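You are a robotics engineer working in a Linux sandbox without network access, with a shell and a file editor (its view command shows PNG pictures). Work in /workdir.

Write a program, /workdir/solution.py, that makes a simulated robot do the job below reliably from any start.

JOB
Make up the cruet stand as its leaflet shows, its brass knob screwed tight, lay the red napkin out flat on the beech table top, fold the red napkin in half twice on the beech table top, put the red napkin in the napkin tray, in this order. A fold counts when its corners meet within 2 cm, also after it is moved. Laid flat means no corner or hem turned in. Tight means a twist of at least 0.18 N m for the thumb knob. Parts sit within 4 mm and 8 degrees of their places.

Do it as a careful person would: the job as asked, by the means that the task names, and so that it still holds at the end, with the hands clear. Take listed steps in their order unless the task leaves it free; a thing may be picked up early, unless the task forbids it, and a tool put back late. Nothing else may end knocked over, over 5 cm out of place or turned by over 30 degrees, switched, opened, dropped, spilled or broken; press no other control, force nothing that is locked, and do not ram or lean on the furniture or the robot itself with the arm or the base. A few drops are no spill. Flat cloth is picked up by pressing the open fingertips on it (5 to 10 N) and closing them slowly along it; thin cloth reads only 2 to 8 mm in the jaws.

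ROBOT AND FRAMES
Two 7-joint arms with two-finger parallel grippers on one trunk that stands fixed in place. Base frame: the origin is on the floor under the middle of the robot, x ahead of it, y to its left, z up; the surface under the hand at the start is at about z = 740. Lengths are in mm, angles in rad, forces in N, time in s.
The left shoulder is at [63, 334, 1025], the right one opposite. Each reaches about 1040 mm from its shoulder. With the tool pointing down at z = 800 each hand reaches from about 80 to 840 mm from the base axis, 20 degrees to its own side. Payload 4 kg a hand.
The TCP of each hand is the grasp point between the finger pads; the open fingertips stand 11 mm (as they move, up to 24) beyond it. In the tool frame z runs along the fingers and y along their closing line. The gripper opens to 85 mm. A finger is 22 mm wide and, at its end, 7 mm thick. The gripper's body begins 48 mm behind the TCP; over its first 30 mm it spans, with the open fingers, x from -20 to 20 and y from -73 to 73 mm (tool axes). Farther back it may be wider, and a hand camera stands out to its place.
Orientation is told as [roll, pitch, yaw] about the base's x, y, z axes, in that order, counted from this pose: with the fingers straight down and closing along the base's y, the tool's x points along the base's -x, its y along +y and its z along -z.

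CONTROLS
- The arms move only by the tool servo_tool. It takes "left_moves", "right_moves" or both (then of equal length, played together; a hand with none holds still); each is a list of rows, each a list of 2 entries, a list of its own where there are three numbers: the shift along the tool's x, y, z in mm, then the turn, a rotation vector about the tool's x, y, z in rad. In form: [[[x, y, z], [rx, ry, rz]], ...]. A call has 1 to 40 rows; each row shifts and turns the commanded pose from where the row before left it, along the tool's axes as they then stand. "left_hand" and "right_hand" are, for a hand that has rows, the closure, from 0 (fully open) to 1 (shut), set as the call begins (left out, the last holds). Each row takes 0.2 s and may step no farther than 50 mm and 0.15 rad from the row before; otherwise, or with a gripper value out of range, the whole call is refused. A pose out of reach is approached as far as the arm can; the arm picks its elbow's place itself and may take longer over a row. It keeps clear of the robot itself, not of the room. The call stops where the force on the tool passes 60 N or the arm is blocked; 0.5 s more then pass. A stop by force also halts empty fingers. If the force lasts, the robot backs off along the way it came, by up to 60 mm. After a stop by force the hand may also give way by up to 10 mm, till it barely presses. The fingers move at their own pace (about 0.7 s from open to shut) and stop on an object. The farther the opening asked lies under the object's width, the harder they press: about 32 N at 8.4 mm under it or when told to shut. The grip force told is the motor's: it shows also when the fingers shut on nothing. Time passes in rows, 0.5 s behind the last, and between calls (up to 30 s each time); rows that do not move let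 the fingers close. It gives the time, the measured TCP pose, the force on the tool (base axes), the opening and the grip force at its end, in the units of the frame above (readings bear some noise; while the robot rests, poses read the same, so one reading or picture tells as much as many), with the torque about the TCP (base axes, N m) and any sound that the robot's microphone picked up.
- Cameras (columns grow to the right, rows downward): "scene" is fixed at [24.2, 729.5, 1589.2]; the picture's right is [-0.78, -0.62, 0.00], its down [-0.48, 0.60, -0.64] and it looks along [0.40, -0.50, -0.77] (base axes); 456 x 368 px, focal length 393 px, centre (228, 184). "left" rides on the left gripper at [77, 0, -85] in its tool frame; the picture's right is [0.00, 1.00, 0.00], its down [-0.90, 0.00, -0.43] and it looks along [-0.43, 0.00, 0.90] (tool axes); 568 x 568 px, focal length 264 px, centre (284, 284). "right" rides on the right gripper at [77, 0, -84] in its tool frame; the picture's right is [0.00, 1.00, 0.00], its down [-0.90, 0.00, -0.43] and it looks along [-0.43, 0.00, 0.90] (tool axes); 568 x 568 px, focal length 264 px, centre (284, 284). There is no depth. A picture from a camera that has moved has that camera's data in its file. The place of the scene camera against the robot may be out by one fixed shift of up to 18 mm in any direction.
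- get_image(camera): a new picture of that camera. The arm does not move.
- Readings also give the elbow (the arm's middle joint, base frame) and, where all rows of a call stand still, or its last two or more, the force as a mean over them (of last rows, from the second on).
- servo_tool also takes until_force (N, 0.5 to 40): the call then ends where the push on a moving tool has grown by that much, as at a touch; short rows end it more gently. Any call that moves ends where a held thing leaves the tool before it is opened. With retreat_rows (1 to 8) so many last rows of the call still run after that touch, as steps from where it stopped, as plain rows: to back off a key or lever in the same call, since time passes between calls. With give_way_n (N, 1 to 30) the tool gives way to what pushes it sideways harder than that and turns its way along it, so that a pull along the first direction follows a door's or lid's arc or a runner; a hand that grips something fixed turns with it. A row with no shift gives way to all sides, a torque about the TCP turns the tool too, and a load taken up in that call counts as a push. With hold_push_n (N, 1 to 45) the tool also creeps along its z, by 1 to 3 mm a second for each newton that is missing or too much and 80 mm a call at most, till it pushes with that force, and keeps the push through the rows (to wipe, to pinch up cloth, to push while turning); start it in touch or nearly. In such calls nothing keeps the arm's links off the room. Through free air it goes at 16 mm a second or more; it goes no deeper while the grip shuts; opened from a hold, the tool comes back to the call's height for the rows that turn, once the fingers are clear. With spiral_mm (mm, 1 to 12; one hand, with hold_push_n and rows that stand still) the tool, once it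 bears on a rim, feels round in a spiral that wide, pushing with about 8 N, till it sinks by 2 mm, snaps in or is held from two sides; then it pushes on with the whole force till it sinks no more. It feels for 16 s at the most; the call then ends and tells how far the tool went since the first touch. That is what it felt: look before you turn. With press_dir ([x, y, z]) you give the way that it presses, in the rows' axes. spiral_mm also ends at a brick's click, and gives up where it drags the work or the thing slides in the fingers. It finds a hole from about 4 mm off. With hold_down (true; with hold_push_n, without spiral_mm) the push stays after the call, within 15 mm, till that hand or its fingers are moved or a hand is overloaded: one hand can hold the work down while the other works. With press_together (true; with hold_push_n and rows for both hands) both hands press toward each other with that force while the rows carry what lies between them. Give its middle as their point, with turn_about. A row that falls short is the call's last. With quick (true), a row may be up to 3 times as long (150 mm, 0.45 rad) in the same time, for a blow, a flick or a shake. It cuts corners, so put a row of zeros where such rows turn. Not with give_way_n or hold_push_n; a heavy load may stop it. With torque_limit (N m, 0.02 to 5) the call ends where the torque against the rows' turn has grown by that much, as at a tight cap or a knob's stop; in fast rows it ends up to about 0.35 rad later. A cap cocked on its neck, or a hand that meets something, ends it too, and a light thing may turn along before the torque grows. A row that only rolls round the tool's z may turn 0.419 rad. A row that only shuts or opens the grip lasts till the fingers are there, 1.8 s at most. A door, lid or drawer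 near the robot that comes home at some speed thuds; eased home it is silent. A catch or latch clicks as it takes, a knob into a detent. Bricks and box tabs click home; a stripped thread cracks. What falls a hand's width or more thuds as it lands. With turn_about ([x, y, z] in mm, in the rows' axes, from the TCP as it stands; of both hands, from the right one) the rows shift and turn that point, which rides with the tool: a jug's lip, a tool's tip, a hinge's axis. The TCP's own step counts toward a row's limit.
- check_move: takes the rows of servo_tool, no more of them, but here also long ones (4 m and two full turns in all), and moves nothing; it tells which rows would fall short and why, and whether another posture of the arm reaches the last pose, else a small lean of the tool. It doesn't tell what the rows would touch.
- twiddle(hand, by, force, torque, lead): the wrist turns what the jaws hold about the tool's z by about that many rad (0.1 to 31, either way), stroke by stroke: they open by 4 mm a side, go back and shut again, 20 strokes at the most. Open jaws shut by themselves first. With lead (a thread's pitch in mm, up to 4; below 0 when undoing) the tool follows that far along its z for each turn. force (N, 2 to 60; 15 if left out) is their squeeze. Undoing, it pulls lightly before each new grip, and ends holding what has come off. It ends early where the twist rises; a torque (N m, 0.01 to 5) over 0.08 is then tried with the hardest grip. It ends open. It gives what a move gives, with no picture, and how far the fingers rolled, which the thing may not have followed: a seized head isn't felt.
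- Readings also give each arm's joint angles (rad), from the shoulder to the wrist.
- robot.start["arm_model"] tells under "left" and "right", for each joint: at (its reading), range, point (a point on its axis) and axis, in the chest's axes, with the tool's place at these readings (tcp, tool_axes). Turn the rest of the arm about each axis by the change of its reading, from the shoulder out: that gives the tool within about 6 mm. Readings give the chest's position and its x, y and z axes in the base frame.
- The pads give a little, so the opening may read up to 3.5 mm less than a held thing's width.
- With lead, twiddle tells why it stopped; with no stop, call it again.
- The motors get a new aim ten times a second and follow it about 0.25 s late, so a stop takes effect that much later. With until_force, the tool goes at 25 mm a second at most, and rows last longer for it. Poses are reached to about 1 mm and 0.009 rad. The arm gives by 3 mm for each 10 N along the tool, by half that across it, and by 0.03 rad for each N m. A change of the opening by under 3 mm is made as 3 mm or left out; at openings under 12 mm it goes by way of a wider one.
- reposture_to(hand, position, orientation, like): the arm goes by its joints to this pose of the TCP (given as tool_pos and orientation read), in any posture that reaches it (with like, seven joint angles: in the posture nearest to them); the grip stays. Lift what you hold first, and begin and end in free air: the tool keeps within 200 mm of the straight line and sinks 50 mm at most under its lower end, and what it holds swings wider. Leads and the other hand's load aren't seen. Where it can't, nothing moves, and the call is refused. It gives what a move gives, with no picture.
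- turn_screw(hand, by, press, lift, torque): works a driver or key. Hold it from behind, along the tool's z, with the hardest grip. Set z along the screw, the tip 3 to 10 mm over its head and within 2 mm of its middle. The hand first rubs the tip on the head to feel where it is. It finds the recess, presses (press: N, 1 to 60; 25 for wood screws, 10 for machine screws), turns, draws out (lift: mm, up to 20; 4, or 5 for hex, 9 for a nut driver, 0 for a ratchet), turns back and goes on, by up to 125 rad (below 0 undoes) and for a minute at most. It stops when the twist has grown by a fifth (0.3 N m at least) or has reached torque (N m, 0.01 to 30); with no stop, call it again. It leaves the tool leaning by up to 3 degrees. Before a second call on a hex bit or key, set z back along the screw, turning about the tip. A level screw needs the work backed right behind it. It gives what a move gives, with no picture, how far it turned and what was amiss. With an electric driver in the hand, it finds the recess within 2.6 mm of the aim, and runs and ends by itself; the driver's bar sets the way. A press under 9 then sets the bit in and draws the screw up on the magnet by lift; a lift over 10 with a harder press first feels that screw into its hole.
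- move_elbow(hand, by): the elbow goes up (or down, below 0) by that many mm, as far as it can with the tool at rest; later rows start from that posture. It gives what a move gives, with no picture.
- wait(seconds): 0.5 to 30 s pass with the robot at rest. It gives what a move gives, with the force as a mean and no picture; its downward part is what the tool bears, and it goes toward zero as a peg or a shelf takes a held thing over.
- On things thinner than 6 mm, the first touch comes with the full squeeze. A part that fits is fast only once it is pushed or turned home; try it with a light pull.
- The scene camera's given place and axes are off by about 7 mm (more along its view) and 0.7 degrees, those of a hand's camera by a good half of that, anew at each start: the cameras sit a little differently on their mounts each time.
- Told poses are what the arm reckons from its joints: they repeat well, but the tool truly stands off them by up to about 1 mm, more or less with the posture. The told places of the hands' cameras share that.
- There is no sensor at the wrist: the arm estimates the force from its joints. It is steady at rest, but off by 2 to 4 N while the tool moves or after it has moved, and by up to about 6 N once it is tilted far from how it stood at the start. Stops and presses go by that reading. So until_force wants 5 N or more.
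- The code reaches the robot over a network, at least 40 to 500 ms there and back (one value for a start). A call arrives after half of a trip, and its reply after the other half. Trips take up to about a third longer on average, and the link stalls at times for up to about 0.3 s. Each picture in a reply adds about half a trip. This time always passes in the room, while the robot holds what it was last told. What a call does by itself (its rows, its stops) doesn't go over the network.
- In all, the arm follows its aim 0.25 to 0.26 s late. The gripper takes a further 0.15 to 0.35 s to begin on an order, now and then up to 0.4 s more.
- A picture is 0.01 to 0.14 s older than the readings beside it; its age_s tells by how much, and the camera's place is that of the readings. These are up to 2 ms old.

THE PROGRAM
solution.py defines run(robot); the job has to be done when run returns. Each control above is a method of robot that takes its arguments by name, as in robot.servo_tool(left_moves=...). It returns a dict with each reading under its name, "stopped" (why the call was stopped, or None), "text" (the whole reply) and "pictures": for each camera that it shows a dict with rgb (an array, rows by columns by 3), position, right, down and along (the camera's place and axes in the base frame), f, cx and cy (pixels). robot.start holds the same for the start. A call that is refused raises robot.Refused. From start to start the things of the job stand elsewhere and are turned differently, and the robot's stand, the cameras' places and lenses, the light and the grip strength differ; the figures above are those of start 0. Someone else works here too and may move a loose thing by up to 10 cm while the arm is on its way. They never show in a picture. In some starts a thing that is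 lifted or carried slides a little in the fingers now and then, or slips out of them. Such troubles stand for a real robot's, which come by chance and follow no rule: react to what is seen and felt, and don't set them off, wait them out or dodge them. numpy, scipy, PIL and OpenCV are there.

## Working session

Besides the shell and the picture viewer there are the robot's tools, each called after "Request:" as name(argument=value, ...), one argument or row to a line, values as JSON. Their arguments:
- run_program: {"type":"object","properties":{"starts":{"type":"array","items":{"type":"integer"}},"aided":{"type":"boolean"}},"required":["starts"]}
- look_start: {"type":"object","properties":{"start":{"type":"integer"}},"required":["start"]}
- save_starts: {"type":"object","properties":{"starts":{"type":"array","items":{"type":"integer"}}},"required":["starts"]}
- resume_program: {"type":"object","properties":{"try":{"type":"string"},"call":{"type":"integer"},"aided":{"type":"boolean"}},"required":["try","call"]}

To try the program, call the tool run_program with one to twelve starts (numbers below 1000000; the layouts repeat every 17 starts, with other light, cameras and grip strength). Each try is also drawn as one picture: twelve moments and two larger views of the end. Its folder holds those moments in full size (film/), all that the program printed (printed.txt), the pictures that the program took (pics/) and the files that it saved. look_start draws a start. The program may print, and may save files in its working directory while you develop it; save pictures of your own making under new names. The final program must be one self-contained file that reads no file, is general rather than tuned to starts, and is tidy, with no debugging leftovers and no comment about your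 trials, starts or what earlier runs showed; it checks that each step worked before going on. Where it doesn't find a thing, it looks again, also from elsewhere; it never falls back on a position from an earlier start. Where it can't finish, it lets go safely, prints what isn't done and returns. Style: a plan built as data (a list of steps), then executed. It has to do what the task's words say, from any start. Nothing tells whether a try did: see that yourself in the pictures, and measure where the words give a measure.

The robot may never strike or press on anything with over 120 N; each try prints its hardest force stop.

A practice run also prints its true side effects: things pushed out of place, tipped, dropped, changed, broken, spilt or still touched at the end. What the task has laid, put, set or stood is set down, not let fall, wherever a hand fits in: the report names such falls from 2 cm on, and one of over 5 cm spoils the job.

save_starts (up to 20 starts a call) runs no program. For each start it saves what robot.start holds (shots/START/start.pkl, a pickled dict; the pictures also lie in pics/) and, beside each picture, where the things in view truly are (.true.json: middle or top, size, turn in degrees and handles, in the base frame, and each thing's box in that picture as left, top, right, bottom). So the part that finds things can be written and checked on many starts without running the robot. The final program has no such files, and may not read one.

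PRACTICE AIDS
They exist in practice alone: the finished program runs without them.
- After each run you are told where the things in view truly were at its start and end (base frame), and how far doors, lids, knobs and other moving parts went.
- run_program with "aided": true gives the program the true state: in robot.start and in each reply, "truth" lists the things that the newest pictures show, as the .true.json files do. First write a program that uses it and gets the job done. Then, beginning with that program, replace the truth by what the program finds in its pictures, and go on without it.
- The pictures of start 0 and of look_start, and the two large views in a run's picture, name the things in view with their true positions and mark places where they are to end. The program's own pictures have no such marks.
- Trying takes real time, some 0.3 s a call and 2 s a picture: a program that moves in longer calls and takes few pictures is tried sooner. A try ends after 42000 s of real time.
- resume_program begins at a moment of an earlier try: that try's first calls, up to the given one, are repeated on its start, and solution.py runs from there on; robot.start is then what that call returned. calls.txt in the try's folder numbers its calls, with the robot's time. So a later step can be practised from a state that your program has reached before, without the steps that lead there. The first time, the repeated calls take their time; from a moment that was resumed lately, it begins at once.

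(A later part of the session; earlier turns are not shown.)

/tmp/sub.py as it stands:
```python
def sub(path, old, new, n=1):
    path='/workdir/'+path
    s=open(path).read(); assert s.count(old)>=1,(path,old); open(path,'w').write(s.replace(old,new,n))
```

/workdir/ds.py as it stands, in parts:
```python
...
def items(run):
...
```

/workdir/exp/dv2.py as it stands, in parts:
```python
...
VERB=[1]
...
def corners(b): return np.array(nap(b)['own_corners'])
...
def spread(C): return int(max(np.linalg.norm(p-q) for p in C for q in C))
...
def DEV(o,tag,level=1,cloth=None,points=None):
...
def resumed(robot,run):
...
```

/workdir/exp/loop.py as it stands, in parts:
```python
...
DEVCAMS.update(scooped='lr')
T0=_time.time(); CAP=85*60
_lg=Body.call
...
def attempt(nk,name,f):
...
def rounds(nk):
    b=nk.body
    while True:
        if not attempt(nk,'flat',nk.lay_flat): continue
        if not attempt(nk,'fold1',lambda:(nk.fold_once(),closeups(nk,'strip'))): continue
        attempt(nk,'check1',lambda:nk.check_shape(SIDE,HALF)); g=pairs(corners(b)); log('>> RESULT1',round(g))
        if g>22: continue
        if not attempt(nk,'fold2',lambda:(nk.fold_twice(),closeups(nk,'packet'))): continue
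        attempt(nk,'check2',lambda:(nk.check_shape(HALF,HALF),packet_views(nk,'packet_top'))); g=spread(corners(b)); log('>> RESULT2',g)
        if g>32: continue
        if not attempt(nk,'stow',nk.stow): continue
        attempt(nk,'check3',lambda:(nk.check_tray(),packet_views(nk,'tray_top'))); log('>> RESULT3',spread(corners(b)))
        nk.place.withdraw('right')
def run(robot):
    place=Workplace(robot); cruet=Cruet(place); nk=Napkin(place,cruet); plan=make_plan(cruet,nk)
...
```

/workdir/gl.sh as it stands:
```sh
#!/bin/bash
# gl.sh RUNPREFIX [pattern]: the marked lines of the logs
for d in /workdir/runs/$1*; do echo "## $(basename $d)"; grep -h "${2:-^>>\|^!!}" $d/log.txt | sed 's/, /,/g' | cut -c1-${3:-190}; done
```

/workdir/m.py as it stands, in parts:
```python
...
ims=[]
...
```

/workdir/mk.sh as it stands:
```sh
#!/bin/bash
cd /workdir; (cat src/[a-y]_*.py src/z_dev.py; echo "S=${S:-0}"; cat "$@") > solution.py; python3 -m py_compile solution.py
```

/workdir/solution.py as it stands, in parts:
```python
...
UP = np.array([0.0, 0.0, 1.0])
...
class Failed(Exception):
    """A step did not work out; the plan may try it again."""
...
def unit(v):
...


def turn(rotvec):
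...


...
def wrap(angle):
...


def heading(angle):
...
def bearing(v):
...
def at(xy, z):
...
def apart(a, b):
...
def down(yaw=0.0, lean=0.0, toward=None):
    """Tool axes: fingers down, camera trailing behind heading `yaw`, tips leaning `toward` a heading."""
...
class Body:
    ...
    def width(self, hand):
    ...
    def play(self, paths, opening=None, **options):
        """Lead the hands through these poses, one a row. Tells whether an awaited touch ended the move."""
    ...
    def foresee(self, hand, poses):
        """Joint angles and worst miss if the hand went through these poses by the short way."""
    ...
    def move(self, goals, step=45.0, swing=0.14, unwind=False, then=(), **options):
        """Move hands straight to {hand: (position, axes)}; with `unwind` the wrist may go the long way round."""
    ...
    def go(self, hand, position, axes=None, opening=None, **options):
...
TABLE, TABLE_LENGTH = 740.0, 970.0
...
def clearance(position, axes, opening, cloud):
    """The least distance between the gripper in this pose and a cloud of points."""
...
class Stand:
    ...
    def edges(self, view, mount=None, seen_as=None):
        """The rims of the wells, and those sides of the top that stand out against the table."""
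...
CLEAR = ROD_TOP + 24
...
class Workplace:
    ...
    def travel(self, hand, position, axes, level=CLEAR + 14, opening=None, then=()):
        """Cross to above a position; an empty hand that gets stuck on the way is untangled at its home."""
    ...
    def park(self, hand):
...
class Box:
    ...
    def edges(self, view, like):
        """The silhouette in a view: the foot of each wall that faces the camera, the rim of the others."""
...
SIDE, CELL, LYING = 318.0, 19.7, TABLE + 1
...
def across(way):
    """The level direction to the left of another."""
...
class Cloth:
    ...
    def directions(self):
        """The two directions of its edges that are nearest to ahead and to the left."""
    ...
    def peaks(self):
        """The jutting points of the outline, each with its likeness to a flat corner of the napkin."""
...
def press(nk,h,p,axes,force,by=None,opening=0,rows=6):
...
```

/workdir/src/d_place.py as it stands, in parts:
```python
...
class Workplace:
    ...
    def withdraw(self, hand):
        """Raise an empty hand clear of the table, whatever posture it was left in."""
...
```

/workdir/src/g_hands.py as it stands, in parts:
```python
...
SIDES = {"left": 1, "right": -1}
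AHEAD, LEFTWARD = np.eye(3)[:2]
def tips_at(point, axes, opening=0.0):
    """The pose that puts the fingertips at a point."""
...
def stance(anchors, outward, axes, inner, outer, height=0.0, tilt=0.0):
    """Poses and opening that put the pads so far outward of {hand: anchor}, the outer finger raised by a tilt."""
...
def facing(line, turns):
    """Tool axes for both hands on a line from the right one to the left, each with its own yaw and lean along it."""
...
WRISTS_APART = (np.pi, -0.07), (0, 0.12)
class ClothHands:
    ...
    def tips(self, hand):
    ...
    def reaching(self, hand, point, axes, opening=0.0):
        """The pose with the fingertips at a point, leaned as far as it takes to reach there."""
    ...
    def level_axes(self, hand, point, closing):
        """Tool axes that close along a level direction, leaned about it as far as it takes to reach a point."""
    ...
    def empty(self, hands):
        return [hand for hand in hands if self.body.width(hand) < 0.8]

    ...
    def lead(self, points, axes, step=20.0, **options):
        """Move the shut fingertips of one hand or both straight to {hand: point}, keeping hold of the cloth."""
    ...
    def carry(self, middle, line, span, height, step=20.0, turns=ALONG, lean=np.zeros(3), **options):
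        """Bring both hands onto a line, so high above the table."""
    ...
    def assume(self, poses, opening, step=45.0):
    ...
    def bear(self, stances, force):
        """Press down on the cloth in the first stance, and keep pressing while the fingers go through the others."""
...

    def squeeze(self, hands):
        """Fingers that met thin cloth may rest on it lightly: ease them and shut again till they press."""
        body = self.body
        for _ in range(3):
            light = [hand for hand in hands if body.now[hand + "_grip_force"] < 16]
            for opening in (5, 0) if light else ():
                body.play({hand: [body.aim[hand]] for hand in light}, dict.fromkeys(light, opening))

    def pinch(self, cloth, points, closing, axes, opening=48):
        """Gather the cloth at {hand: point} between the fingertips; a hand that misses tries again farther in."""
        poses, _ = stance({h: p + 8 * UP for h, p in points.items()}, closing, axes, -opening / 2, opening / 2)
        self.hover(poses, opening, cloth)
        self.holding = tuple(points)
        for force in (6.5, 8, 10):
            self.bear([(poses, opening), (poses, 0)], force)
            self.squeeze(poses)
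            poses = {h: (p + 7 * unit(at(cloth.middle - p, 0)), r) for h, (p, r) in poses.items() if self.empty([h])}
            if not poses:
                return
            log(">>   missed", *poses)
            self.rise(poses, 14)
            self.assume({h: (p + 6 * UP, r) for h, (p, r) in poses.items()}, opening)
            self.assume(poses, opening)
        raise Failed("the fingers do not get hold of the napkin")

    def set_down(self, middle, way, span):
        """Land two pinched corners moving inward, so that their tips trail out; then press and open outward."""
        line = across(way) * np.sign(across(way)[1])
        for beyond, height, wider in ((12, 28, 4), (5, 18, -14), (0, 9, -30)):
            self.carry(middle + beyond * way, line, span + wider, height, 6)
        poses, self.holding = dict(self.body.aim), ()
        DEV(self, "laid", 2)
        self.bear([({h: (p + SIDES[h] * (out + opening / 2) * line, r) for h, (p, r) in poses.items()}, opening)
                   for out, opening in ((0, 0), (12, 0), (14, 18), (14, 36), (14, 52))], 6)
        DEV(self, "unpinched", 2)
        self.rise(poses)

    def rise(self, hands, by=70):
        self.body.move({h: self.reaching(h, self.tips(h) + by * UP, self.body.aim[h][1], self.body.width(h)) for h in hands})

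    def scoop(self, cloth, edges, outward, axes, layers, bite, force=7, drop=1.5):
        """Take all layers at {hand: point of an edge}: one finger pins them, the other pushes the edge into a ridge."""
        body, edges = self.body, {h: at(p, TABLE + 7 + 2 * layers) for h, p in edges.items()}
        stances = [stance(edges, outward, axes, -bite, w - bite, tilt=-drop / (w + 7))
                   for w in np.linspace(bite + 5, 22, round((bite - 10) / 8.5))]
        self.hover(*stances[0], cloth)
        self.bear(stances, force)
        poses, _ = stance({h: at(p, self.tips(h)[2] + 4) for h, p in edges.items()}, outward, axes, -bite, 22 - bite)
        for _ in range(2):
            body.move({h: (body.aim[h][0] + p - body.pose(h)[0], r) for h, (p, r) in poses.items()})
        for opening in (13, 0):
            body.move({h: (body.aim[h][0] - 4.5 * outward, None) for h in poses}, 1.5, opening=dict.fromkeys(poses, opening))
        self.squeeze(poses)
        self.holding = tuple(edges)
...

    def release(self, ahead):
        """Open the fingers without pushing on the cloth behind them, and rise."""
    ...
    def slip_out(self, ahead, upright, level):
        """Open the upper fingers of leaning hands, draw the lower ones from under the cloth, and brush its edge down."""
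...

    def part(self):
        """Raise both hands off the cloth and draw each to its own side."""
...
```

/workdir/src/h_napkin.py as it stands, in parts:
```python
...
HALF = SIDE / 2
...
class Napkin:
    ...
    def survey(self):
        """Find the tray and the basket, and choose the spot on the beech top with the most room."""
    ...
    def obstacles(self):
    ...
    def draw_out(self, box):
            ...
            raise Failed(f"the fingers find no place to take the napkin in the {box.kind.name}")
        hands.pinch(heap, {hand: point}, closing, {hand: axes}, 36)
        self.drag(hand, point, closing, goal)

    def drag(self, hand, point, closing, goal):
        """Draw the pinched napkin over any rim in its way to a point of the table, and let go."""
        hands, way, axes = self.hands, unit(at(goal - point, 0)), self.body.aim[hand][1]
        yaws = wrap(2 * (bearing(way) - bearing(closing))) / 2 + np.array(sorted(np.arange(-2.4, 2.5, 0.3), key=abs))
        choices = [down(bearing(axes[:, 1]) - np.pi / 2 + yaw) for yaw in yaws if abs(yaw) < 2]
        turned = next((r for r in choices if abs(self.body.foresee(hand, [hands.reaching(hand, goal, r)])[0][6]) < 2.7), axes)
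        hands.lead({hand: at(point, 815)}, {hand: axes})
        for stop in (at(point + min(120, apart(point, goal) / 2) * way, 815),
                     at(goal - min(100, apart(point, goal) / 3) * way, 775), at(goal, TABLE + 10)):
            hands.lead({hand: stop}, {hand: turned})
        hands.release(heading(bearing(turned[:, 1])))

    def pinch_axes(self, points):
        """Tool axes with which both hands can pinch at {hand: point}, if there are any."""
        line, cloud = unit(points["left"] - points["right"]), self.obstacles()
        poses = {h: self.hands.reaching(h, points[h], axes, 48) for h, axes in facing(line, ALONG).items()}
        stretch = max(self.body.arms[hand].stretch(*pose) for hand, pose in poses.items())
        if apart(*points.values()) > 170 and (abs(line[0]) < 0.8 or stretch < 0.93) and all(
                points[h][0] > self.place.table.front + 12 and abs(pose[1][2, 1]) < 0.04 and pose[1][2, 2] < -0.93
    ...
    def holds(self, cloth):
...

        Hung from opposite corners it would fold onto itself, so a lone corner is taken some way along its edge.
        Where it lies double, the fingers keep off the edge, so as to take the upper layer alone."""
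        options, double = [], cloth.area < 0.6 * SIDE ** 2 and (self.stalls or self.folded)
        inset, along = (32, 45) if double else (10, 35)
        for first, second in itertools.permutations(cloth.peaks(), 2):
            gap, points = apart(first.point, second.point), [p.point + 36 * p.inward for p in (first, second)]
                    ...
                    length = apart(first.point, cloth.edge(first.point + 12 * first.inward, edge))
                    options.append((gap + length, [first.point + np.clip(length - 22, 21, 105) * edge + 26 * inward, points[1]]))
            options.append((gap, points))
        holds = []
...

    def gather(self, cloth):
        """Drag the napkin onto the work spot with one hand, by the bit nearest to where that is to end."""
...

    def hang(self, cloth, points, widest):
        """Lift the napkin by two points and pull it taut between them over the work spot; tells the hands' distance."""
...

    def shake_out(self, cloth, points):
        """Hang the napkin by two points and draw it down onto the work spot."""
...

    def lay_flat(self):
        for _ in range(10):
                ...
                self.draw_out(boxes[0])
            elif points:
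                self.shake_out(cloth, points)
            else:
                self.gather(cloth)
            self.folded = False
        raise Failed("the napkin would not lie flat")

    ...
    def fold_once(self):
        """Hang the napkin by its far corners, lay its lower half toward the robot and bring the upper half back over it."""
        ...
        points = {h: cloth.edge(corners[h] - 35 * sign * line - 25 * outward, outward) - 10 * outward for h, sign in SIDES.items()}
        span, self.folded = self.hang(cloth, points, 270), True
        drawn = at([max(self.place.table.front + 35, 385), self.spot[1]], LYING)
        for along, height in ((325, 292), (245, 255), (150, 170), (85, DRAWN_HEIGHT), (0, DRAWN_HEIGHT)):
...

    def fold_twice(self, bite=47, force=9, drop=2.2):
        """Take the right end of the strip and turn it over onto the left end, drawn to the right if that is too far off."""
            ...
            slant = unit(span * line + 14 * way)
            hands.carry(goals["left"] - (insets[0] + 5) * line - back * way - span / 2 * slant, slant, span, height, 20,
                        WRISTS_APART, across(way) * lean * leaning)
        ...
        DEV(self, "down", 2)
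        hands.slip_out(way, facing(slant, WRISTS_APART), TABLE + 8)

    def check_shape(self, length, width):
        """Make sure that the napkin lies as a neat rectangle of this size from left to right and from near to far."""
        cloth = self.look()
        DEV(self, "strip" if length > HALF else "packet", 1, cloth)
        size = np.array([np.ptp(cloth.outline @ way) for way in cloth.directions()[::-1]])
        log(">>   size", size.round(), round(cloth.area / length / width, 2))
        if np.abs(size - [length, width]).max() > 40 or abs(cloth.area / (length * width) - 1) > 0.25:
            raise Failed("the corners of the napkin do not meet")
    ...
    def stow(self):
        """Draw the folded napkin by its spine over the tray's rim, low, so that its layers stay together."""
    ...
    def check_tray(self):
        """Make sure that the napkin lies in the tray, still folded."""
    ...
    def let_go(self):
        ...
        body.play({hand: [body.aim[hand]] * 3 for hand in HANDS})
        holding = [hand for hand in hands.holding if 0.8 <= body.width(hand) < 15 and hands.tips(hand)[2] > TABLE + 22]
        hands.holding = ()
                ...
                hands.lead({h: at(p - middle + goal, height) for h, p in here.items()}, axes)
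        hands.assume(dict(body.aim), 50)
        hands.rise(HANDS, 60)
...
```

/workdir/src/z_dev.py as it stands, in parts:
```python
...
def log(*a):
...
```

```bash
cd /workdir; cp src/h_napkin.py exp/old_napkin4.txt; cp src/g_hands.py exp/old_hands4.txt; python3 - <<'EOF'
exec(open('/tmp/sub.py').read())
G,H='src/g_hands.py','src/h_napkin.py'
sub(G,'if self.body.width(hand) < 0.8]','if self.body.width(hand) < 0.2]')
sub(G,'''    def squeeze(self, hands):
        """Fingers that met thin cloth may rest on it lightly: ease them and shut again till they press."""
        body = self.body
        for _ in range(3):
            light = [hand for hand in hands if body.now[hand + "_grip_force"] < 16]
            for opening in (5, 0) if light else ():
                body.play({hand: [body.aim[hand]] for hand in light}, dict.fromkeys(light, opening))
''','''    def squeeze(self, hands, **options):
        """Fingers that met thin cloth may rest on it lightly: ease them and shut again till they press."""
        body = self.body
        for _ in range(3):
            light = {h: body.width(h) + 2.5 for h in hands if body.now[h + "_grip_force"] < 16 and not self.empty([h])}
            for openings in (light, dict.fromkeys(light, 0)) if light else ():
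                body.play({hand: [body.aim[hand]] for hand in light}, openings, **options)
''')
sub(G,'''        for force in (6.5, 8, 10):
            self.bear([(poses, opening), (poses, 0)], force)
            self.squeeze(poses)
''','''        for force in (8, 9, 10):
            self.bear([(poses, opening), (dict(poses), opening - 10), (dict(poses), opening - 26), (poses, 0)], force)
            self.squeeze(poses, hold_push_n=force)
''')
sub(G,'''        line = across(way) * np.sign(across(way)[1])
        for beyond, height, wider in ((12, 28, 4), (5, 18, -14), (0, 9, -30)):
            self.carry(middle + beyond * way, line, span + wider, height, 6)
        poses, self.holding = dict(self.body.aim), ()
        DEV(self, "laid", 2)
        self.bear([({h: (p + SIDES[h] * (out + opening / 2) * line, r) for h, (p, r) in poses.items()}, opening)
                   for out, opening in ((0, 0), (12, 0), (14, 18), (14, 36), (14, 52))], 6)
''','''        line = across(way) * np.sign(across(way)[1])
        for beyond, height, wider in ((12, 28, 4), (5, 18, -14), (0, 9, -30)):
            self.carry(middle + beyond * way, line, span + wider, height, 6)
        self.unpinch(line, 14)

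    def unpinch(self, line, slack=0):
        """Press two pinched corners on the table, take up the slack and open outward, which draws their ridges flat."""
        poses, self.holding = dict(self.body.aim), ()
        DEV(self, "laid", 2)
        self.bear([({h: (p + SIDES[h] * (out + opening / 2) * line, r) for h, (p, r) in poses.items()}, opening)
                   for out, opening in dict.fromkeys(((0, 0), (slack, 0), (slack, 18), (slack, 36), (slack, 52)))], 6)
''')
sub(G,'so that their tips trail out; then press and open outward.','so that their tips trail out, and let go.')
sub(G,'''        poses, _ = stance({h: at(p, self.tips(h)[2] + 4) for h, p in edges.items()}, outward, axes, -bite, 22 - bite)
        for _ in range(2):
            body.move({h: (body.aim[h][0] + p - body.pose(h)[0], r) for h, (p, r) in poses.items()})
''','''        poses, _ = stance({h: at(p, self.tips(h)[2] + 4.5) for h, p in edges.items()}, outward, axes, -bite, 22 - bite)
        for _ in range(5):
            if max(abs(p - body.pose(h)[0])[2] for h, (p, _) in poses.items()) > 0.7:
                body.move({h: (body.aim[h][0] + p - body.pose(h)[0], r) for h, (p, r) in poses.items()})
''')
sub(G,'''    def part(self):''','''    def pat(self, hand, points, axes):
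        """Press shut fingertips on the cloth at some points."""
        self.place.travel(hand, at(points[0], CLEAR), axes, opening=0)
        for point in points:
            self.body.move({hand: self.reaching(hand, point + 38 * UP, axes)})
            pose = self.reaching(hand, point + 11 * UP, axes)
            self.body.move({hand: pose}, 14)
            self.bear([({hand: pose}, 0)], 6)
            self.rise([hand], 40)

    def part(self):''')

sub(H,'''        hands.pinch(heap, {hand: point}, closing, {hand: axes}, 36)
        self.drag(hand, point, closing, goal)

    def drag(self, hand, point, closing, goal):
        """Draw the pinched napkin over any rim in its way to a point of the table, and let go."""
        hands, way, axes = self.hands, unit(at(goal - point, 0)), self.body.aim[hand][1]
        yaws = wrap(2 * (bearing(way) - bearing(closing))) / 2 + np.array(sorted(np.arange(-2.4, 2.5, 0.3), key=abs))
        choices = [down(bearing(axes[:, 1]) - np.pi / 2 + yaw) for yaw in yaws if abs(yaw) < 2]
        turned = next((r for r in choices if abs(self.body.foresee(hand, [hands.reaching(hand, goal, r)])[0][6]) < 2.7), axes)
        hands.lead({hand: at(point, 815)}, {hand: axes})
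        for stop in (at(point + min(120, apart(point, goal) / 2) * way, 815),
                     at(goal - min(100, apart(point, goal) / 3) * way, 775), at(goal, TABLE + 10)):
            hands.lead({hand: stop}, {hand: turned})
        hands.release(heading(bearing(turned[:, 1])))
''','''        hands.pinch(heap, {hand: point}, closing, {hand: axes}, 36)
        self.drag(hand, point, closing, goal)

    def drag(self, hand, point, closing, goal, height=75):
        """Draw the pinched napkin to a point of the table, at first so high above it, and let go."""
        hands, way, axes = self.hands, unit(at(goal - point, 0)), self.body.aim[hand][1]
        stops = (at(point + min(120, apart(point, goal) / 2) * way, TABLE + height),
                 at(goal - min(100, apart(point, goal) / 3) * way, TABLE + height / 2.2), at(goal, TABLE + 10))

        def winds_up(turned):
            poses = [hands.reaching(hand, stop, turned) for stop in stops]
            return any(abs(self.body.foresee(hand, poses[:count])[0][6]) > 2.7 for count in (1, 2, 3))

        yaws = wrap(2 * (bearing(way) - bearing(closing))) / 2 + np.array(sorted(np.arange(-2.4, 2.5, 0.3), key=abs))
        choices = [down(bearing(axes[:, 1]) - np.pi / 2 + yaw) for yaw in yaws if abs(yaw) < 2]
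        turned = next(itertools.filterfalse(winds_up, choices), axes)
        hands.lead({hand: at(point, TABLE + height)}, {hand: axes})
        for stop in stops:
            hands.lead({hand: stop}, {hand: turned})
        hands.release(heading(bearing(turned[:, 1])))
''')
sub(H,'''        Where it lies double, the fingers keep off the edge, so as to take the upper layer alone."""
        options, double = [], cloth.area < 0.6 * SIDE ** 2 and (self.stalls or self.folded)
        inset, along = (32, 45) if double else (10, 35)
''','''        Where it lies double, the fingers nip the very edge, so as to take only the layer that sticks out."""
        options, double = [], cloth.area < 0.6 * SIDE ** 2 and (self.stalls or self.folded)
        inset, along = -3 if double else 10, 35
''')
sub(H,'* edge + 26 * inward, points[1]]))','* edge + (inset if double else 26) * inward, points[1]]))')
sub(H,'''    def hang(self, cloth, points, widest):''','''    def peel(self, cloth):
        """Nip the edge of a bundle beside its best corner and lift it high, so that its layers fall open."""
        goal, cloud = self.spot + [-135, 165, 0], self.obstacles()
        choices = [(peak, turn(UP * sign * np.pi / 4) @ peak.inward, turn(UP * -sign * np.pi / 4) @ peak.inward)
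                   for peak in sorted(cloth.peaks(), key=lambda peak: -peak.likeness) for sign in (1, -1)]
        for peak, edge, inward in choices[self.stalls % 4:] + choices:
            point = cloth.edge(peak.point + 30 * edge + 30 * inward, -inward) - 3 * inward
            hand = "left" if point[1] > self.spot[1] + 80 else "right"
            axes = self.hands.level_axes(hand, point, edge)
            if point[0] > self.place.table.front + 12 and clearance(*tips_at(point, axes, 48), 48, cloud) > 6:
                self.place.park("right" if hand == "left" else "left")
                self.hands.pinch(cloth, {hand: point}, edge, {hand: axes})
                self.hands.lead({hand: at(point, TABLE + 200)}, {hand: axes})
                return self.drag(hand, self.spot + [130, -130, 0], edge, goal, 380)
        raise Failed("the fingers find no place to take the napkin")

    def hang(self, cloth, points, widest):''')
old=open(H).read(); a=old.index('    def shake_out'); b=old.index('    def lay_flat')
sub(H,old[a:b],'''    def draw_down(self, span, way):
        """Lay the hanging napkin onto the work spot, drawing it one way along a lane with room for the hands."""
        hang, cloud = np.interp(span, [240, 340], [SIDE - 25, 235]), self.obstacles()
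        start = self.spot - way * (hang - 90)
        start[0] = max(start[0], 305)
        stops = [(start + along * way, height) for along, height in (
            (0, hang + 30), (25, hang - 25), (0.46 * hang, 0.58 * hang), (hang - 30, 60), (hang + 20, 26), (hang + 55, 10))]

        def worth(lane):
            shift, slack = lane
            room = min(clearance(*tips_at(at(middle + (shift + sign * (span - slack + 52) / 2) * LEFTWARD, TABLE + height),
                                          down(np.pi), 52), 52, cloud) for middle, height in stops[2:] for sign in (1, -1))
            return min(room, 20) - 0.02 * abs(shift - max(span / 2 - 130, 0)) - 0.1 * slack

        shift, slack = max(itertools.product(np.arange(-60, 91, 15), (0, 40, 80, 120)), key=worth)
        for middle, height in stops:
            self.hands.carry(middle + shift * LEFTWARD, LEFTWARD, span - slack, height)
        self.hands.unpinch(LEFTWARD)

''')
sub(H,'''                self.shake_out(cloth, points)
            else:
''','''                way = AHEAD * np.sign(across(points["left"] - points["right"]) @ (cloth.middle - points["left"]))
                self.draw_down(self.hang(cloth, points, 390), way)
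            else:
''')
sub(H,'''            elif points:
''','''            elif cloth.area < 0.28 * SIDE ** 2 and (self.stalls or self.folded):
                self.peel(cloth)
            elif points:
''')
sub(H,'''        span, self.folded = self.hang(cloth, points, 270), True
        drawn =''','''        span = self.hang(cloth, points, 270)
        if span < 215:
            self.draw_down(span, AHEAD)
            raise Failed("the fingers took too much of the corners")
        self.folded = True
        drawn =''')
sub(H,'(insets[0] + 5) * line','(insets[0] + 2) * line')
sub(H,'''        hands.slip_out(way, facing(slant, WRISTS_APART), TABLE + 8)
''','''        hands.slip_out(way, facing(slant, WRISTS_APART), TABLE + 8)

    def smooth_corners(self):
        """Pat down the tips of the folded napkin's four corners."""
        cloth, hand = self.cloth, "right"
        ahead, left = cloth.directions()
        corner = cloth.corner(left, ahead)
        self.hands.pat(hand, [corner - 2 * ahead - 3 * left, corner - 14 * ahead - 11 * left], down(bearing(ahead)))
''')
old=open(H).read(); a=old.index('        holding = [hand for hand in hands.holding'); b=old.index('        hands.assume(dict(body.aim), 50)')
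sub(H,old[a:b],'''        here, hands.holding = {hand: hands.tips(hand) for hand in hands.holding}, ()
        if any(point[2] > TABLE + 35 for point in here.values()):
            middle, axes = np.mean(list(here.values()), 0), {hand: body.aim[hand][1] for hand in here}
            for goal, height in ((self.spot + 60 * AHEAD, max(middle[2], 880)), (self.spot - 90 * AHEAD, TABLE + 35)):
                hands.lead({h: at(p - middle + goal, height) for h, p in here.items()}, axes)
''')
EOF
cat > exp/n4.py <<'EOF'
VERB[0]=2
def run(robot):
    nk,b=resumed(robot,'131'); nk.folded=True
    nk.lay_flat()
EOF
S=4 ./mk.sh exp/dv2.py exp/n4.py; python3 -m pyflakes solution.py | head
```

```text
python3.13: No module named pyflakes
```

Request:
resume_program(
  try="133_start4",
  call=534,
  aided=true,
)

```text
start 4: the program crashed; ended at 1232 s after 123 calls; force stops 0; side effects: tt napkin is still touched; picture: runs/140_start4/film.png
truly, at the start (base frame, mm): cruet stand middle [565.0, 253.0, 803.0], turned -69.0 degrees; handle post middle [419.0, 491.0, 796.0], turned -93.0 degrees; salt shaker middle [400.0, 207.0, 778.0], turned 45.0 degrees; pepper shaker middle [279.0, 488.0, 778.0], turned 118.0 degrees; sesame oil cruet middle [468.0, 397.0, 784.0], turned -160.0 degrees; rice vinegar cruet middle [373.0, 306.0, 784.0], turned 91.0 degrees; thumb knob middle [346.0, 537.0, 756.0], turned 165.0 degrees; red napkin middle [661.0, -243.0, 770.0], its own corners [[610.0, -124.0, 759.0], [573.0, -307.0, 756.0], [730.0, -357.0, 757.0], [742.0, -178.0, 757.0]], 32% lying open; beech table top top [598.0, 50.0, 740.0], turned -90.0 degrees; napkin tray top [408.0, -270.0, 745.0], turned -90.0 degrees; linen basket middle [659.0, -244.0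, 758.0], turned -95.0 degrees; peg board middle [389.0, 492.0, 755.0], turned -93.0 degrees; napkin tray middle [408.0, -270.0, 754.0], turned -90.0 degrees; leaflet middle [800.0, 292.0, 873.0], turned -86.0 degrees
truly, at the end (base frame, mm): cruet stand middle [563.0, 441.0, 803.0], turned -69.0 degrees; handle post middle [562.0, 441.0, 810.0], turned -75.0 degrees; salt shaker middle [512.0, 462.0, 790.0], turned 30.0 degrees; pepper shaker middle [540.0, 390.0, 790.0], turned -159.0 degrees; sesame oil cruet middle [584.0, 491.0, 796.0], turned 87.0 degrees; rice vinegar cruet middle [614.0, 418.0, 796.0], turned -120.0 degrees; thumb knob middle [563.0, 441.0, 865.0], turned 165.0 degrees; red napkin middle [390.0, 149.0, 752.0], its own corners [[489.0, 125.0, 761.0], [345.0, 199.0, 741.0], [473.0, 118.0, 744.0], [449.0, 101.0, 741.0]], 28% lying open; beech table top top [598.0, 50.0, 740.0], turned -90.0 degrees; napkin tray top [408.0, -270.0, 745.0], turned -90.0 degrees; peg board middle [389.0, 492.0, 755.0], turned -92.0 degrees; splash collar middle [373.0, -565.0, 753.0], turned -90.0 degrees; napkin tray middle [408.0, -270.0, 754.0], turned -90.0 degrees; enamel pot middle [548.0, -685.0, 781.0], turned -90.0 degrees
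Traceback (most recent call last):
  File "solution.py", line 2384, in run
    nk.lay_flat()
    ~~~~~~~~~~~^^
  File "solution.py", line 2054, in lay_flat
    self.peel(cloth)
    ~~~~~~~~~^^^^^^^
  File "solution.py", line 2006, in peel
    self.hands.pinch(cloth, {hand: point}, edge, {hand: axes})
    ~~~~~~~~~~~~~~~~^^^^^^^^^^^^^^^^^^^^^^^^^^^^^^^^^^^^^^^^^^
  File "solution.py", line 1771, in pinch
    raise Failed("the fingers do not get hold of the napkin")
<run_path>.Failed: the fingers do not get hold of the napkin
```

```bash
cd /workdir; ./gl.sh 140 'look call\|missed\|taut\|pinched \|!!' 150; python3 m.py v/a.png 5 0.9 runs/140_start4/s*.png
```

```text
## 140_start4
>> look call 3 t 1033.6 open 0.27 area 0.239 order 0321 [564,122,741] [[-1,-3,1],[15,7,7],[0,0,20]] SPREAD 21 18
>> look call 27 t 1068.5 open 0.25 area 0.209 [[448,24,743],[376,179,740],[324,256,767],[471,167,741]]
>> look call 52 t 1106.7 open 0.25 area 0.235 [[401,119,753],[454,71,741],[488,142,761],[348,258,740]]
>> look call 73 t 1157.0 open 0.25 area 0.228 [[422,103,762],[426,46,741],[441,98,753],[332,211,761]]
>> look call 95 t 1190.9 open 0.28 area 0.249 [[484,121,758],[348,211,744],[463,125,742],[448,101,741]]
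>>   missed left
>>   missed left
>>   missed left
```

View /workdir/v/a.png

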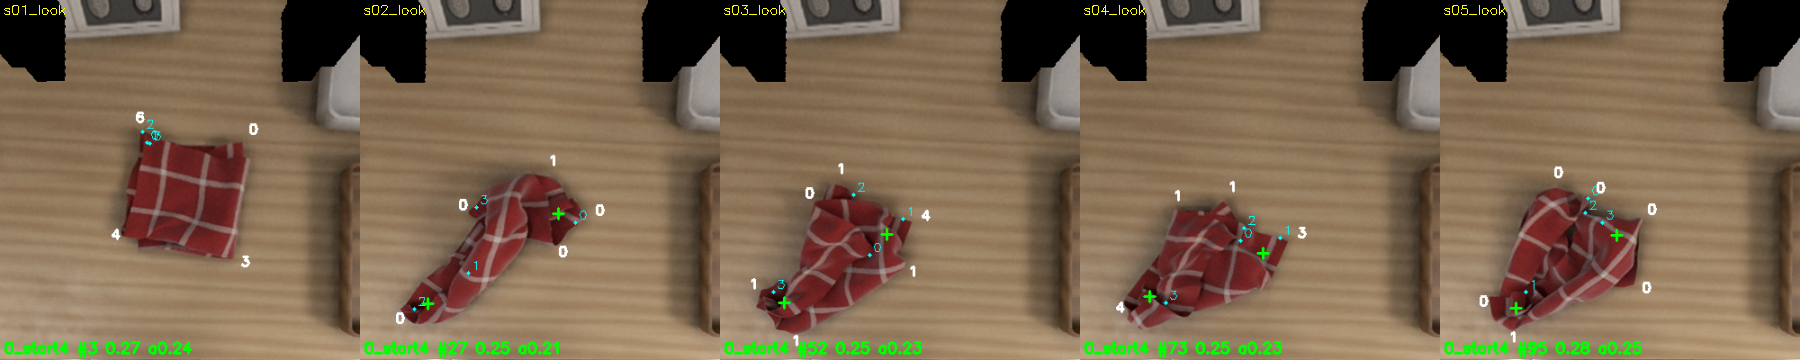

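```bash
cd /workdir; python3 - <<'EOF'
exec(open('/tmp/sub.py').read())
G,H='src/g_hands.py','src/h_napkin.py'
sub(H,'''        stops = (at(point + min(120, apart(point, goal) / 2) * way, TABLE + height),
                 at(goal - min(100, apart(point, goal) / 3) * way, TABLE + height / 2.2), at(goal, TABLE + 10))
''','''        stops = (at(point + min(9000 / height, apart(point, goal) / 2) * way, TABLE + height),
                 at(goal - min(100, apart(point, goal) / 3) * way, TABLE + max(35, height / 3.6)), at(goal, TABLE + 10))
''')
sub(H,"elif cloth.area < 0.28 * SIDE ** 2 and (self.stalls or self.folded):","elif cloth.area < 0.28 * SIDE ** 2 and (self.folded or self.stalls % 3 == 2):")
sub(H,"edge, goal, 380)","edge, goal, 340)")
sub(H,"choices[self.stalls % 4:] + choices","choices[self.stalls // 3 % 4:] + choices")
EOF
S=4 ./mk.sh exp/dv2.py exp/n4.py
```

```text
(no output)
```

Request:
resume_program(
  try="133_start4",
  call=534,
  aided=true,
)

```text
start 4: the program crashed; ended at 1409 s after 234 calls; force stops 0; side effects: tt napkin is still touched; picture: runs/141_start4/film.png
truly, at the start (base frame, mm): cruet stand middle [565.0, 253.0, 803.0], turned -69.0 degrees; handle post middle [419.0, 491.0, 796.0], turned -93.0 degrees; salt shaker middle [400.0, 207.0, 778.0], turned 45.0 degrees; pepper shaker middle [279.0, 488.0, 778.0], turned 118.0 degrees; sesame oil cruet middle [468.0, 397.0, 784.0], turned -160.0 degrees; rice vinegar cruet middle [373.0, 306.0, 784.0], turned 91.0 degrees; thumb knob middle [346.0, 537.0, 756.0], turned 165.0 degrees; red napkin middle [661.0, -243.0, 770.0], its own corners [[610.0, -124.0, 759.0], [573.0, -307.0, 756.0], [730.0, -357.0, 757.0], [742.0, -178.0, 757.0]], 32% lying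 open; beech table top top [598.0, 50.0, 740.0], turned -90.0 degrees; napkin tray top [408.0, -270.0, 745.0], turned -90.0 degrees; linen basket middle [659.0, -244.0, 758.0], turned -95.0 degrees; peg board middle [389.0, 492.0, 755.0], turned -93.0 degrees; napkin tray middle [408.0, -270.0, 754.0], turned -90.0 degrees; leaflet middle [800.0, 292.0, 873.0], turned -86.0 degrees
truly, at the end (base frame, mm): cruet stand middle [563.0, 441.0, 803.0], turned -69.0 degrees; handle post middle [562.0, 441.0, 810.0], turned -75.0 degrees; salt shaker middle [512.0, 462.0, 790.0], turned 30.0 degrees; pepper shaker middle [540.0, 390.0, 790.0], turned -159.0 degrees; sesame oil cruet middle [584.0, 491.0, 796.0], turned 87.0 degrees; rice vinegar cruet middle [614.0, 418.0, 796.0], turned -120.0 degrees; thumb knob middle [563.0, 441.0, 865.0], turned 165.0 degrees; red napkin middle [490.0, -159.0, 907.0], its own corners [[456.0, -121.0, 1074.0], [541.0, -153.0, 851.0], [528.0, -132.0, 741.0], [562.0, -224.0, 872.0]], 12% lying open; beech table top top [598.0, 50.0, 740.0], turned -90.0 degrees; napkin tray top [408.0, -270.0, 745.0], turned -90.0 degrees; napkin tray middle [408.0, -270.0, 754.0], turned -90.0 degrees; linen basket middle [657.0, -244.0, 758.0], turned -94.0 degrees; leaflet middle [800.0, 292.0, 873.0], turned -86.0 degrees; peg board middle [389.0, 492.0, 755.0], turned -92.0 degrees
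Traceback (most recent call last):
  File "solution.py", line 2384, in run
    nk.lay_flat()
    ~~~~~~~~~~~^^
  File "solution.py", line 2057, in lay_flat
    self.draw_down(self.hang(cloth, points, 390), way)
                   ~~~~~~~~~^^^^^^^^^^^^^^^^^^^^
  File "solution.py", line 2020, in hang
    return hands.tauten(self.spot, 335, widest)
           ~~~~~~~~~~~~^^^^^^^^^^^^^^^^^^^^^^^^
  File "solution.py", line 1716, in tauten
    touched = self.carry(middle, LEFTWARD, widest, height, 10, until_force=5)
  File "solution.py", line 1710, in carry
    return self.lead(points, {h: turn(lean) @ axes for h, axes in facing(line, turns).items()}, step, **options)
           ~~~~~~~~~^^^^^^^^^^^^^^^^^^^^^^^^^^^^^^^^^^^^^^^^^^^^^^^^^^^^^^^^^^^^^^^^^^^^^^^^^^^^^^^^^^^^^^^^^^^^
  File "solution.py", line 1702, in lead
    self.check_hold()
    ~~~~~~~~~~~~~~~^^
  File "solution.py", line 1695, in check_hold
    raise Failed(f"the napkin is not in the {hand} hand")
<run_path>.Failed: the napkin is not in the left hand
```

```bash
cd /workdir; ./gl.sh 141 'look call\|missed\|taut\|!!' 150; python3 m.py v/a.png 5 0.9 runs/141_start4/s*.png
```

```text
## 141_start4
>> look call 3 t 1033.6 open 0.27 area 0.239 order 0321 [564,122,741] [[-1,-3,1],[15,7,7],[0,0,20]] SPREAD 21 18
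>>   missed right
>> look call 36 t 1083.0 open 0.28 area 0.249 [[542,161,741],[289,270,750],[334,278,744],[325,224,748]]
>>   taut202  #58 [[504,-27,1059],[492,177,1064],[502,164,1085],[455,167,1056]] tips [([478,175,1068],5.2),([481,-27,1077],2.0)]
>> look call 76 t 1156.2 open 0.32 area 0.262 [[689,-33,741],[663,221,742],[691,206,745],[625,169,741]]
>> look call 101 t 1192.1 open 0.27 area 0.252 23 [397,70,741] [46,41,22] 10 [454,144,741] [9,-64,10]
>>   missed left
>> look call 132 t 1244.5 open 0.33 area 0.318 [[499,-76,744],[500,20,741],[442,99,741],[473,22,752]]
>>   taut287  #153 [[445,-78,1078],[504,137,1002],[418,234,1004],[497,74,888]] tips [([480,218,1075],2.9),([478,-69,1076],3.5)]
>> look call 171 t 1308.2 open 0.5 area 0.455 [[312,-94,747],[425,165,744],[351,313,751],[499,104,745]]
>>   missed left
>>   taut385  #198 [[463,-118,1106],[509,67,940],[476,266,1062],[514,77,937]] tips [([480,267,1075],2.0),([480,-117,1075],2.3)]
>> look call 216 t 1379.2 open 0.48 area 0.436 [[319,-104,747],[482,134,757],[309,335,741],[476,138,766]]
```

View /workdir/v/a.png

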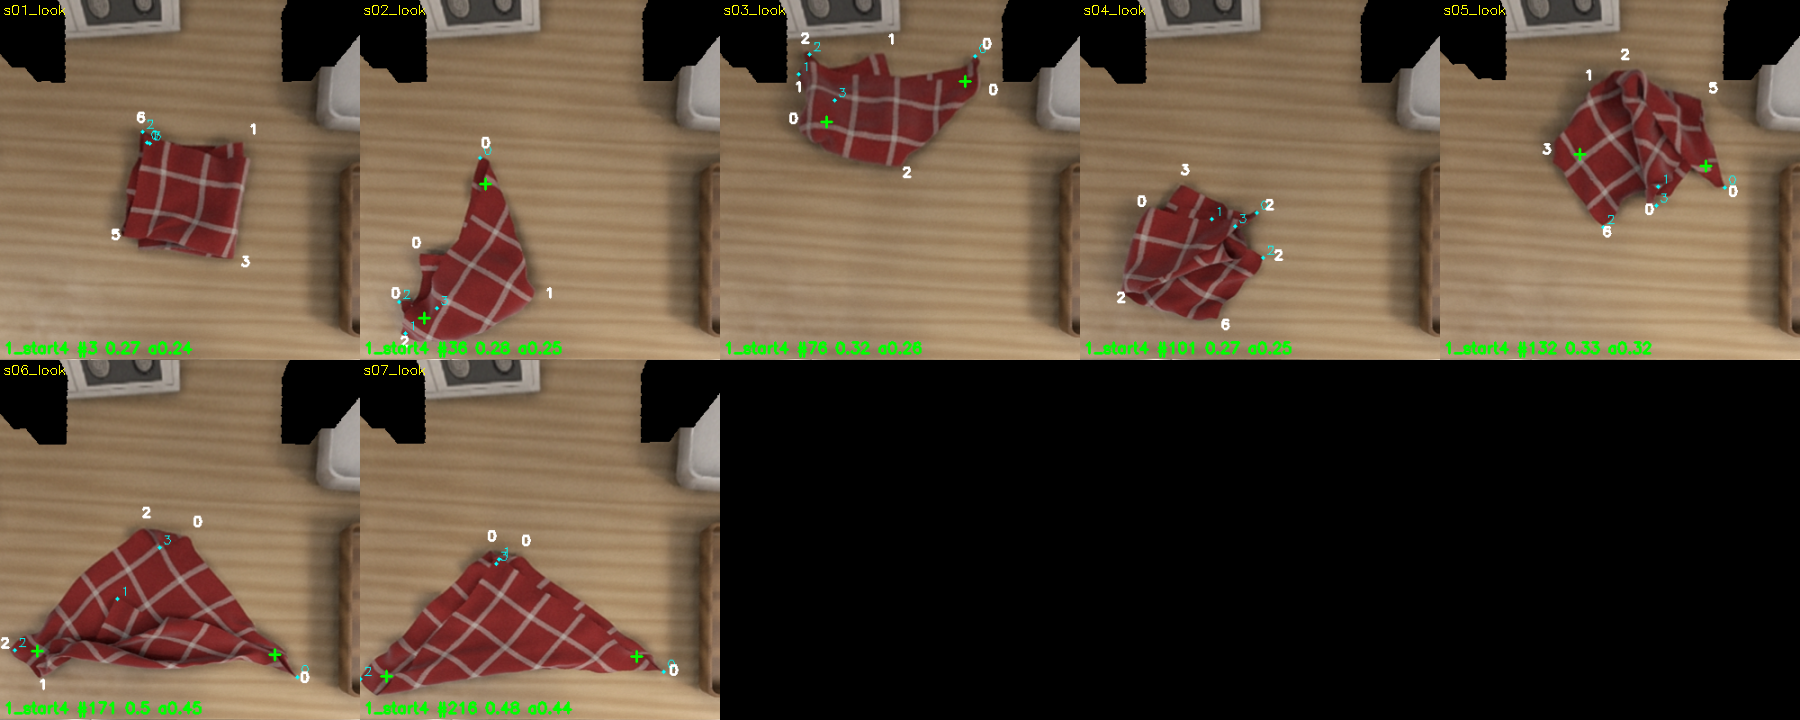

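```bash
cd /workdir; python3 - <<'EOF'
exec(open('/tmp/sub.py').read())
G,H='src/g_hands.py','src/h_napkin.py'
old=open(H).read(); a=old.index('        options, double = [], cloth.area'); b=old.index('            options.append((gap, points))')
sub(H,old[a:b],'''        options, pairs = [], list(itertools.permutations(cloth.peaks(), 2))
        double = cloth.area < 0.6 * SIDE ** 2 and (self.stalls or self.folded) or cloth.area < 0.5 * SIDE ** 2
        ends = [id(first) for first, second in pairs if apart(first.point, second.point) > 400]
        for first, second in pairs:
            gap, points = apart(first.point, second.point), [p.point + 36 * p.inward for p in (first, second)]
            line = unit(second.point - first.point)
            likely = first.likeness > 0.45 or cloth.area > 0.65 * SIDE ** 2 or id(second) in ends and cloth.area > 0.4 * SIDE ** 2
            if likely and 0.45 < first.inward @ line < 0.9 and 250 < gap < 345:
                inward = across(line) * np.sign(across(line) @ first.inward)
                points = [peak.point + along * line + 10 * inward for peak, along in ((first, 35), (second, -35))]
                options.append((1000 + 200 * (first.likeness + second.likeness) - abs(gap - SIDE) / 2,
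                                [cloth.edge(point + 15 * inward, -inward) - 3 * inward if double and id(peak) not in ends
                                 else point for peak, point in zip((first, second), points)]))
                continue
            if first.likeness > 0.65 and gap > 345:
                for sign in (1, -1):
                    edge, inward = (turn(UP * side * np.pi / 4) @ first.inward for side in (sign, -sign))
                    length = apart(first.point, cloth.edge(first.point + 12 * first.inward, edge))
                    options.append((gap + length, [first.point + np.clip(length - 22, 21, 105) * edge + 26 * inward, points[1]]))
''')
sub(H,'''                self.gather(cloth)
            self.folded = False
''','''                self.gather(cloth)
            self.folded = self.folded and bool(boxes)
''')
sub(H,"self.draw_down(self.hang(cloth, points, 390), way)","self.draw_down(self.hang(cloth, points, 380), way)")
sub('exp/loop.py',"CAP=85*60","CAP=62*60")
sub('exp/loop.py',"""        if g>32: continue
""","""        if g>32: continue
        attempt(nk,'pat',lambda:(nk.smooth_corners(),nk.check_shape(HALF,HALF))); log('>> RESULT2b',spread(corners(b)))
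""")
sub('exp/loop.py',"""        nk.place.withdraw('right')
""","""        attempt(nk,'pat',lambda:(nk.smooth_corners(),nk.check_tray())); log('>> RESULT3b',spread(corners(b)))
        nk.place.withdraw('right')
""")
EOF
cat > exp/n5.py <<'EOF'
VERB[0]=2
def run(robot):
    nk,b=resumed(robot,'094'); nk.survey(); nk.lay_flat()
    nk.fold_once(); nk.check_shape(SIDE,HALF); nk.fold_twice(); nk.check_shape(HALF,HALF)
    nk.smooth_corners(); nk.check_shape(HALF,HALF); nk.stow(); nk.check_tray(); nk.smooth_corners(); nk.check_tray()
EOF
S=4 ./mk.sh exp/dv2.py exp/n5.py
```

```text
(no output)
```

Request:
resume_program(
  try="096_start4",
  call=429,
  aided=true,
)

```text
start 4: the program ran to its end; ended at 1126 s after 173 calls; force stops 0; side effects: none; picture: runs/142_start4/film.png
truly, at the start (base frame, mm): cruet stand middle [565.0, 253.0, 803.0], turned -69.0 degrees; handle post middle [419.0, 491.0, 796.0], turned -93.0 degrees; salt shaker middle [400.0, 207.0, 778.0], turned 45.0 degrees; pepper shaker middle [279.0, 488.0, 778.0], turned 118.0 degrees; sesame oil cruet middle [468.0, 397.0, 784.0], turned -160.0 degrees; rice vinegar cruet middle [373.0, 306.0, 784.0], turned 91.0 degrees; thumb knob middle [346.0, 537.0, 756.0], turned 165.0 degrees; red napkin middle [661.0, -243.0, 770.0], its own corners [[610.0, -124.0, 759.0], [573.0, -307.0, 756.0], [730.0, -357.0, 757.0], [742.0, -178.0, 757.0]], 32% lying open; beech table top top [598.0, 50.0, 740.0], turned -90.0 degrees; napkin tray top [408.0, -270.0, 745.0], turned -90.0 degrees; linen basket middle [659.0, -244.0, 758.0], turned -95.0 degrees; peg board middle [389.0, 492.0, 755.0], turned -93.0 degrees; napkin tray middle [408.0, -270.0, 754.0], turned -90.0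 degrees; leaflet middle [800.0, 292.0, 873.0], turned -86.0 degrees
truly, at the end (base frame, mm): cruet stand middle [563.0, 441.0, 803.0], turned -69.0 degrees; handle post middle [562.0, 441.0, 810.0], turned -75.0 degrees; salt shaker middle [512.0, 462.0, 790.0], turned 30.0 degrees; pepper shaker middle [540.0, 390.0, 790.0], turned -159.0 degrees; sesame oil cruet middle [584.0, 491.0, 796.0], turned 87.0 degrees; rice vinegar cruet middle [614.0, 418.0, 796.0], turned -120.0 degrees; thumb knob middle [563.0, 441.0, 865.0], turned 165.0 degrees; red napkin middle [420.0, -279.0, 754.0], its own corners [[497.0, -204.0, 747.0], [488.0, -221.0, 759.0], [494.0, -218.0, 751.0], [487.0, -202.0, 747.0]], 24% lying open; beech table top top [598.0, 50.0, 740.0], turned -90.0 degrees; napkin tray top [408.0, -270.0, 745.0], turned -90.0 degrees; napkin tray middle [408.0, -270.0, 754.0], turned -90.0 degrees; peg board middle [389.0, 492.0, 755.0], turned -92.0 degrees; linen basket middle [657.0, -244.0, 758.0], turned -94.0 degrees; splash collar middle [373.0, -565.0, 753.0], turned -90.0 degrees
```

```bash
cd /workdir; ./gl.sh 142 '^>>' 170 | grep -v 'same\|size\|drag'; python3 m.py v/a.png 6 0.75 runs/142_start4/s*.png
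```

```text
## 142_start4
>> look call 13 t 916.8 open 0.97 area 0.936 [[307,229,741],[321,-84,741],[630,-83,743],[618,222,741]]
>>   pinched  #29 [[307,226,741],[332,-88,741],[624,-57,740],[620,208,740]] tips [([614,195,741],2.0),([622,-39,742],1.2)]
>>   taut265  #34 [[455,257,800],[466,-52,791],[482,-63,1058],[484,205,1059]] tips [([479,207,1075],2.0),([480,-58,1075],0.9)]
>>   pulled   #40 [[551,263,748],[563,-47,743],[389,-65,865],[389,202,860]] tips [([384,204,875],2.0),([384,-53,876],0.9)]
>>   goals [558,267,741] [560,-47,741]
>>   goals [576,268,741] [541,-44,741]
>>   laid     #51 30 [565,241,742] [17,26,3] 21 [535,-13,742] [2,-28,1] tips [([557,227,749],2.0),([531,2,750],0.9)]
>>   unpinched #57 30 [568,285,741] [13,-14,3] 12 [537,-45,741] [-1,16,1] tips [([563,266,742],52.8),([528,-41,743],53.1)]
>> strip call 64 t 995.6 open 0.5 area 0.462 30 [568,284,741] [14,-13,2] 12 [537,-45,742] [5,18,1]
>>   pull 140.0 239.86158540713205
>>   scooped  #84 30 [570,281,741] [13,-13,2] 12 [537,3,742] [3,0,29] tips [([521,4,746],2.3),([426,10,747],2.3)]
>>   pulled   #87 30 [562,140,741] [12,-10,1] 12 [528,-73,871] [3,0,30] tips [([512,-72,876],2.3),([419,-67,874],2.3)]
>>   goals [574,145,741] [420,154,741]
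>>   goals [576,144,741] [421,148,741]
>>   down     #96 order 3012 [561,147,741] [[11,-10,2],[4,-38,13],[6,-23,38]] SPREAD 44 38 tips [([548,109,758],2.3),([457,97,757],2.3)]
>>   opened   #101 order 3021 [561,147,741] [[12,-11,1],[8,-18,16],[5,-40,22]] SPREAD 45 40 tips [([551,107,771],50.5),([461,95,768],50.5)]
>> packet call 112 t 1056.4 open 0.26 area 0.236 order 3021 [561,148,741] [[12,-12,1],[9,-16,5],[10,-24,15]] SPREAD 30 26
>> packet call 126 t 1074.4 open 0.26 area 0.235 order 3021 [561,148,741] [[12,-12,1],[9,-16,5],[10,-24,15]] SPREAD 30 26
>>   scooped  #147 order 3021 [563,156,741] [[12,-12,1],[9,-16,7],[2,-24,20]] SPREAD 31 24 tips [([401,420,1069],85.3),([498,54,747],10.4)]
>> stowed call 161 t 1112.8 open 0.24 area 0.206 order 0321 [497,-205,746] [[-9,3,0],[-2,-13,5],[-10,-16,14]] SPREAD 23 19
>> stowed call 173 t 1126.4 open 0.24 area 0.206 order 0321 [497,-204,747] [[-10,2,0],[-3,-14,4],[-9,-17,12]] SPREAD 22 19
```

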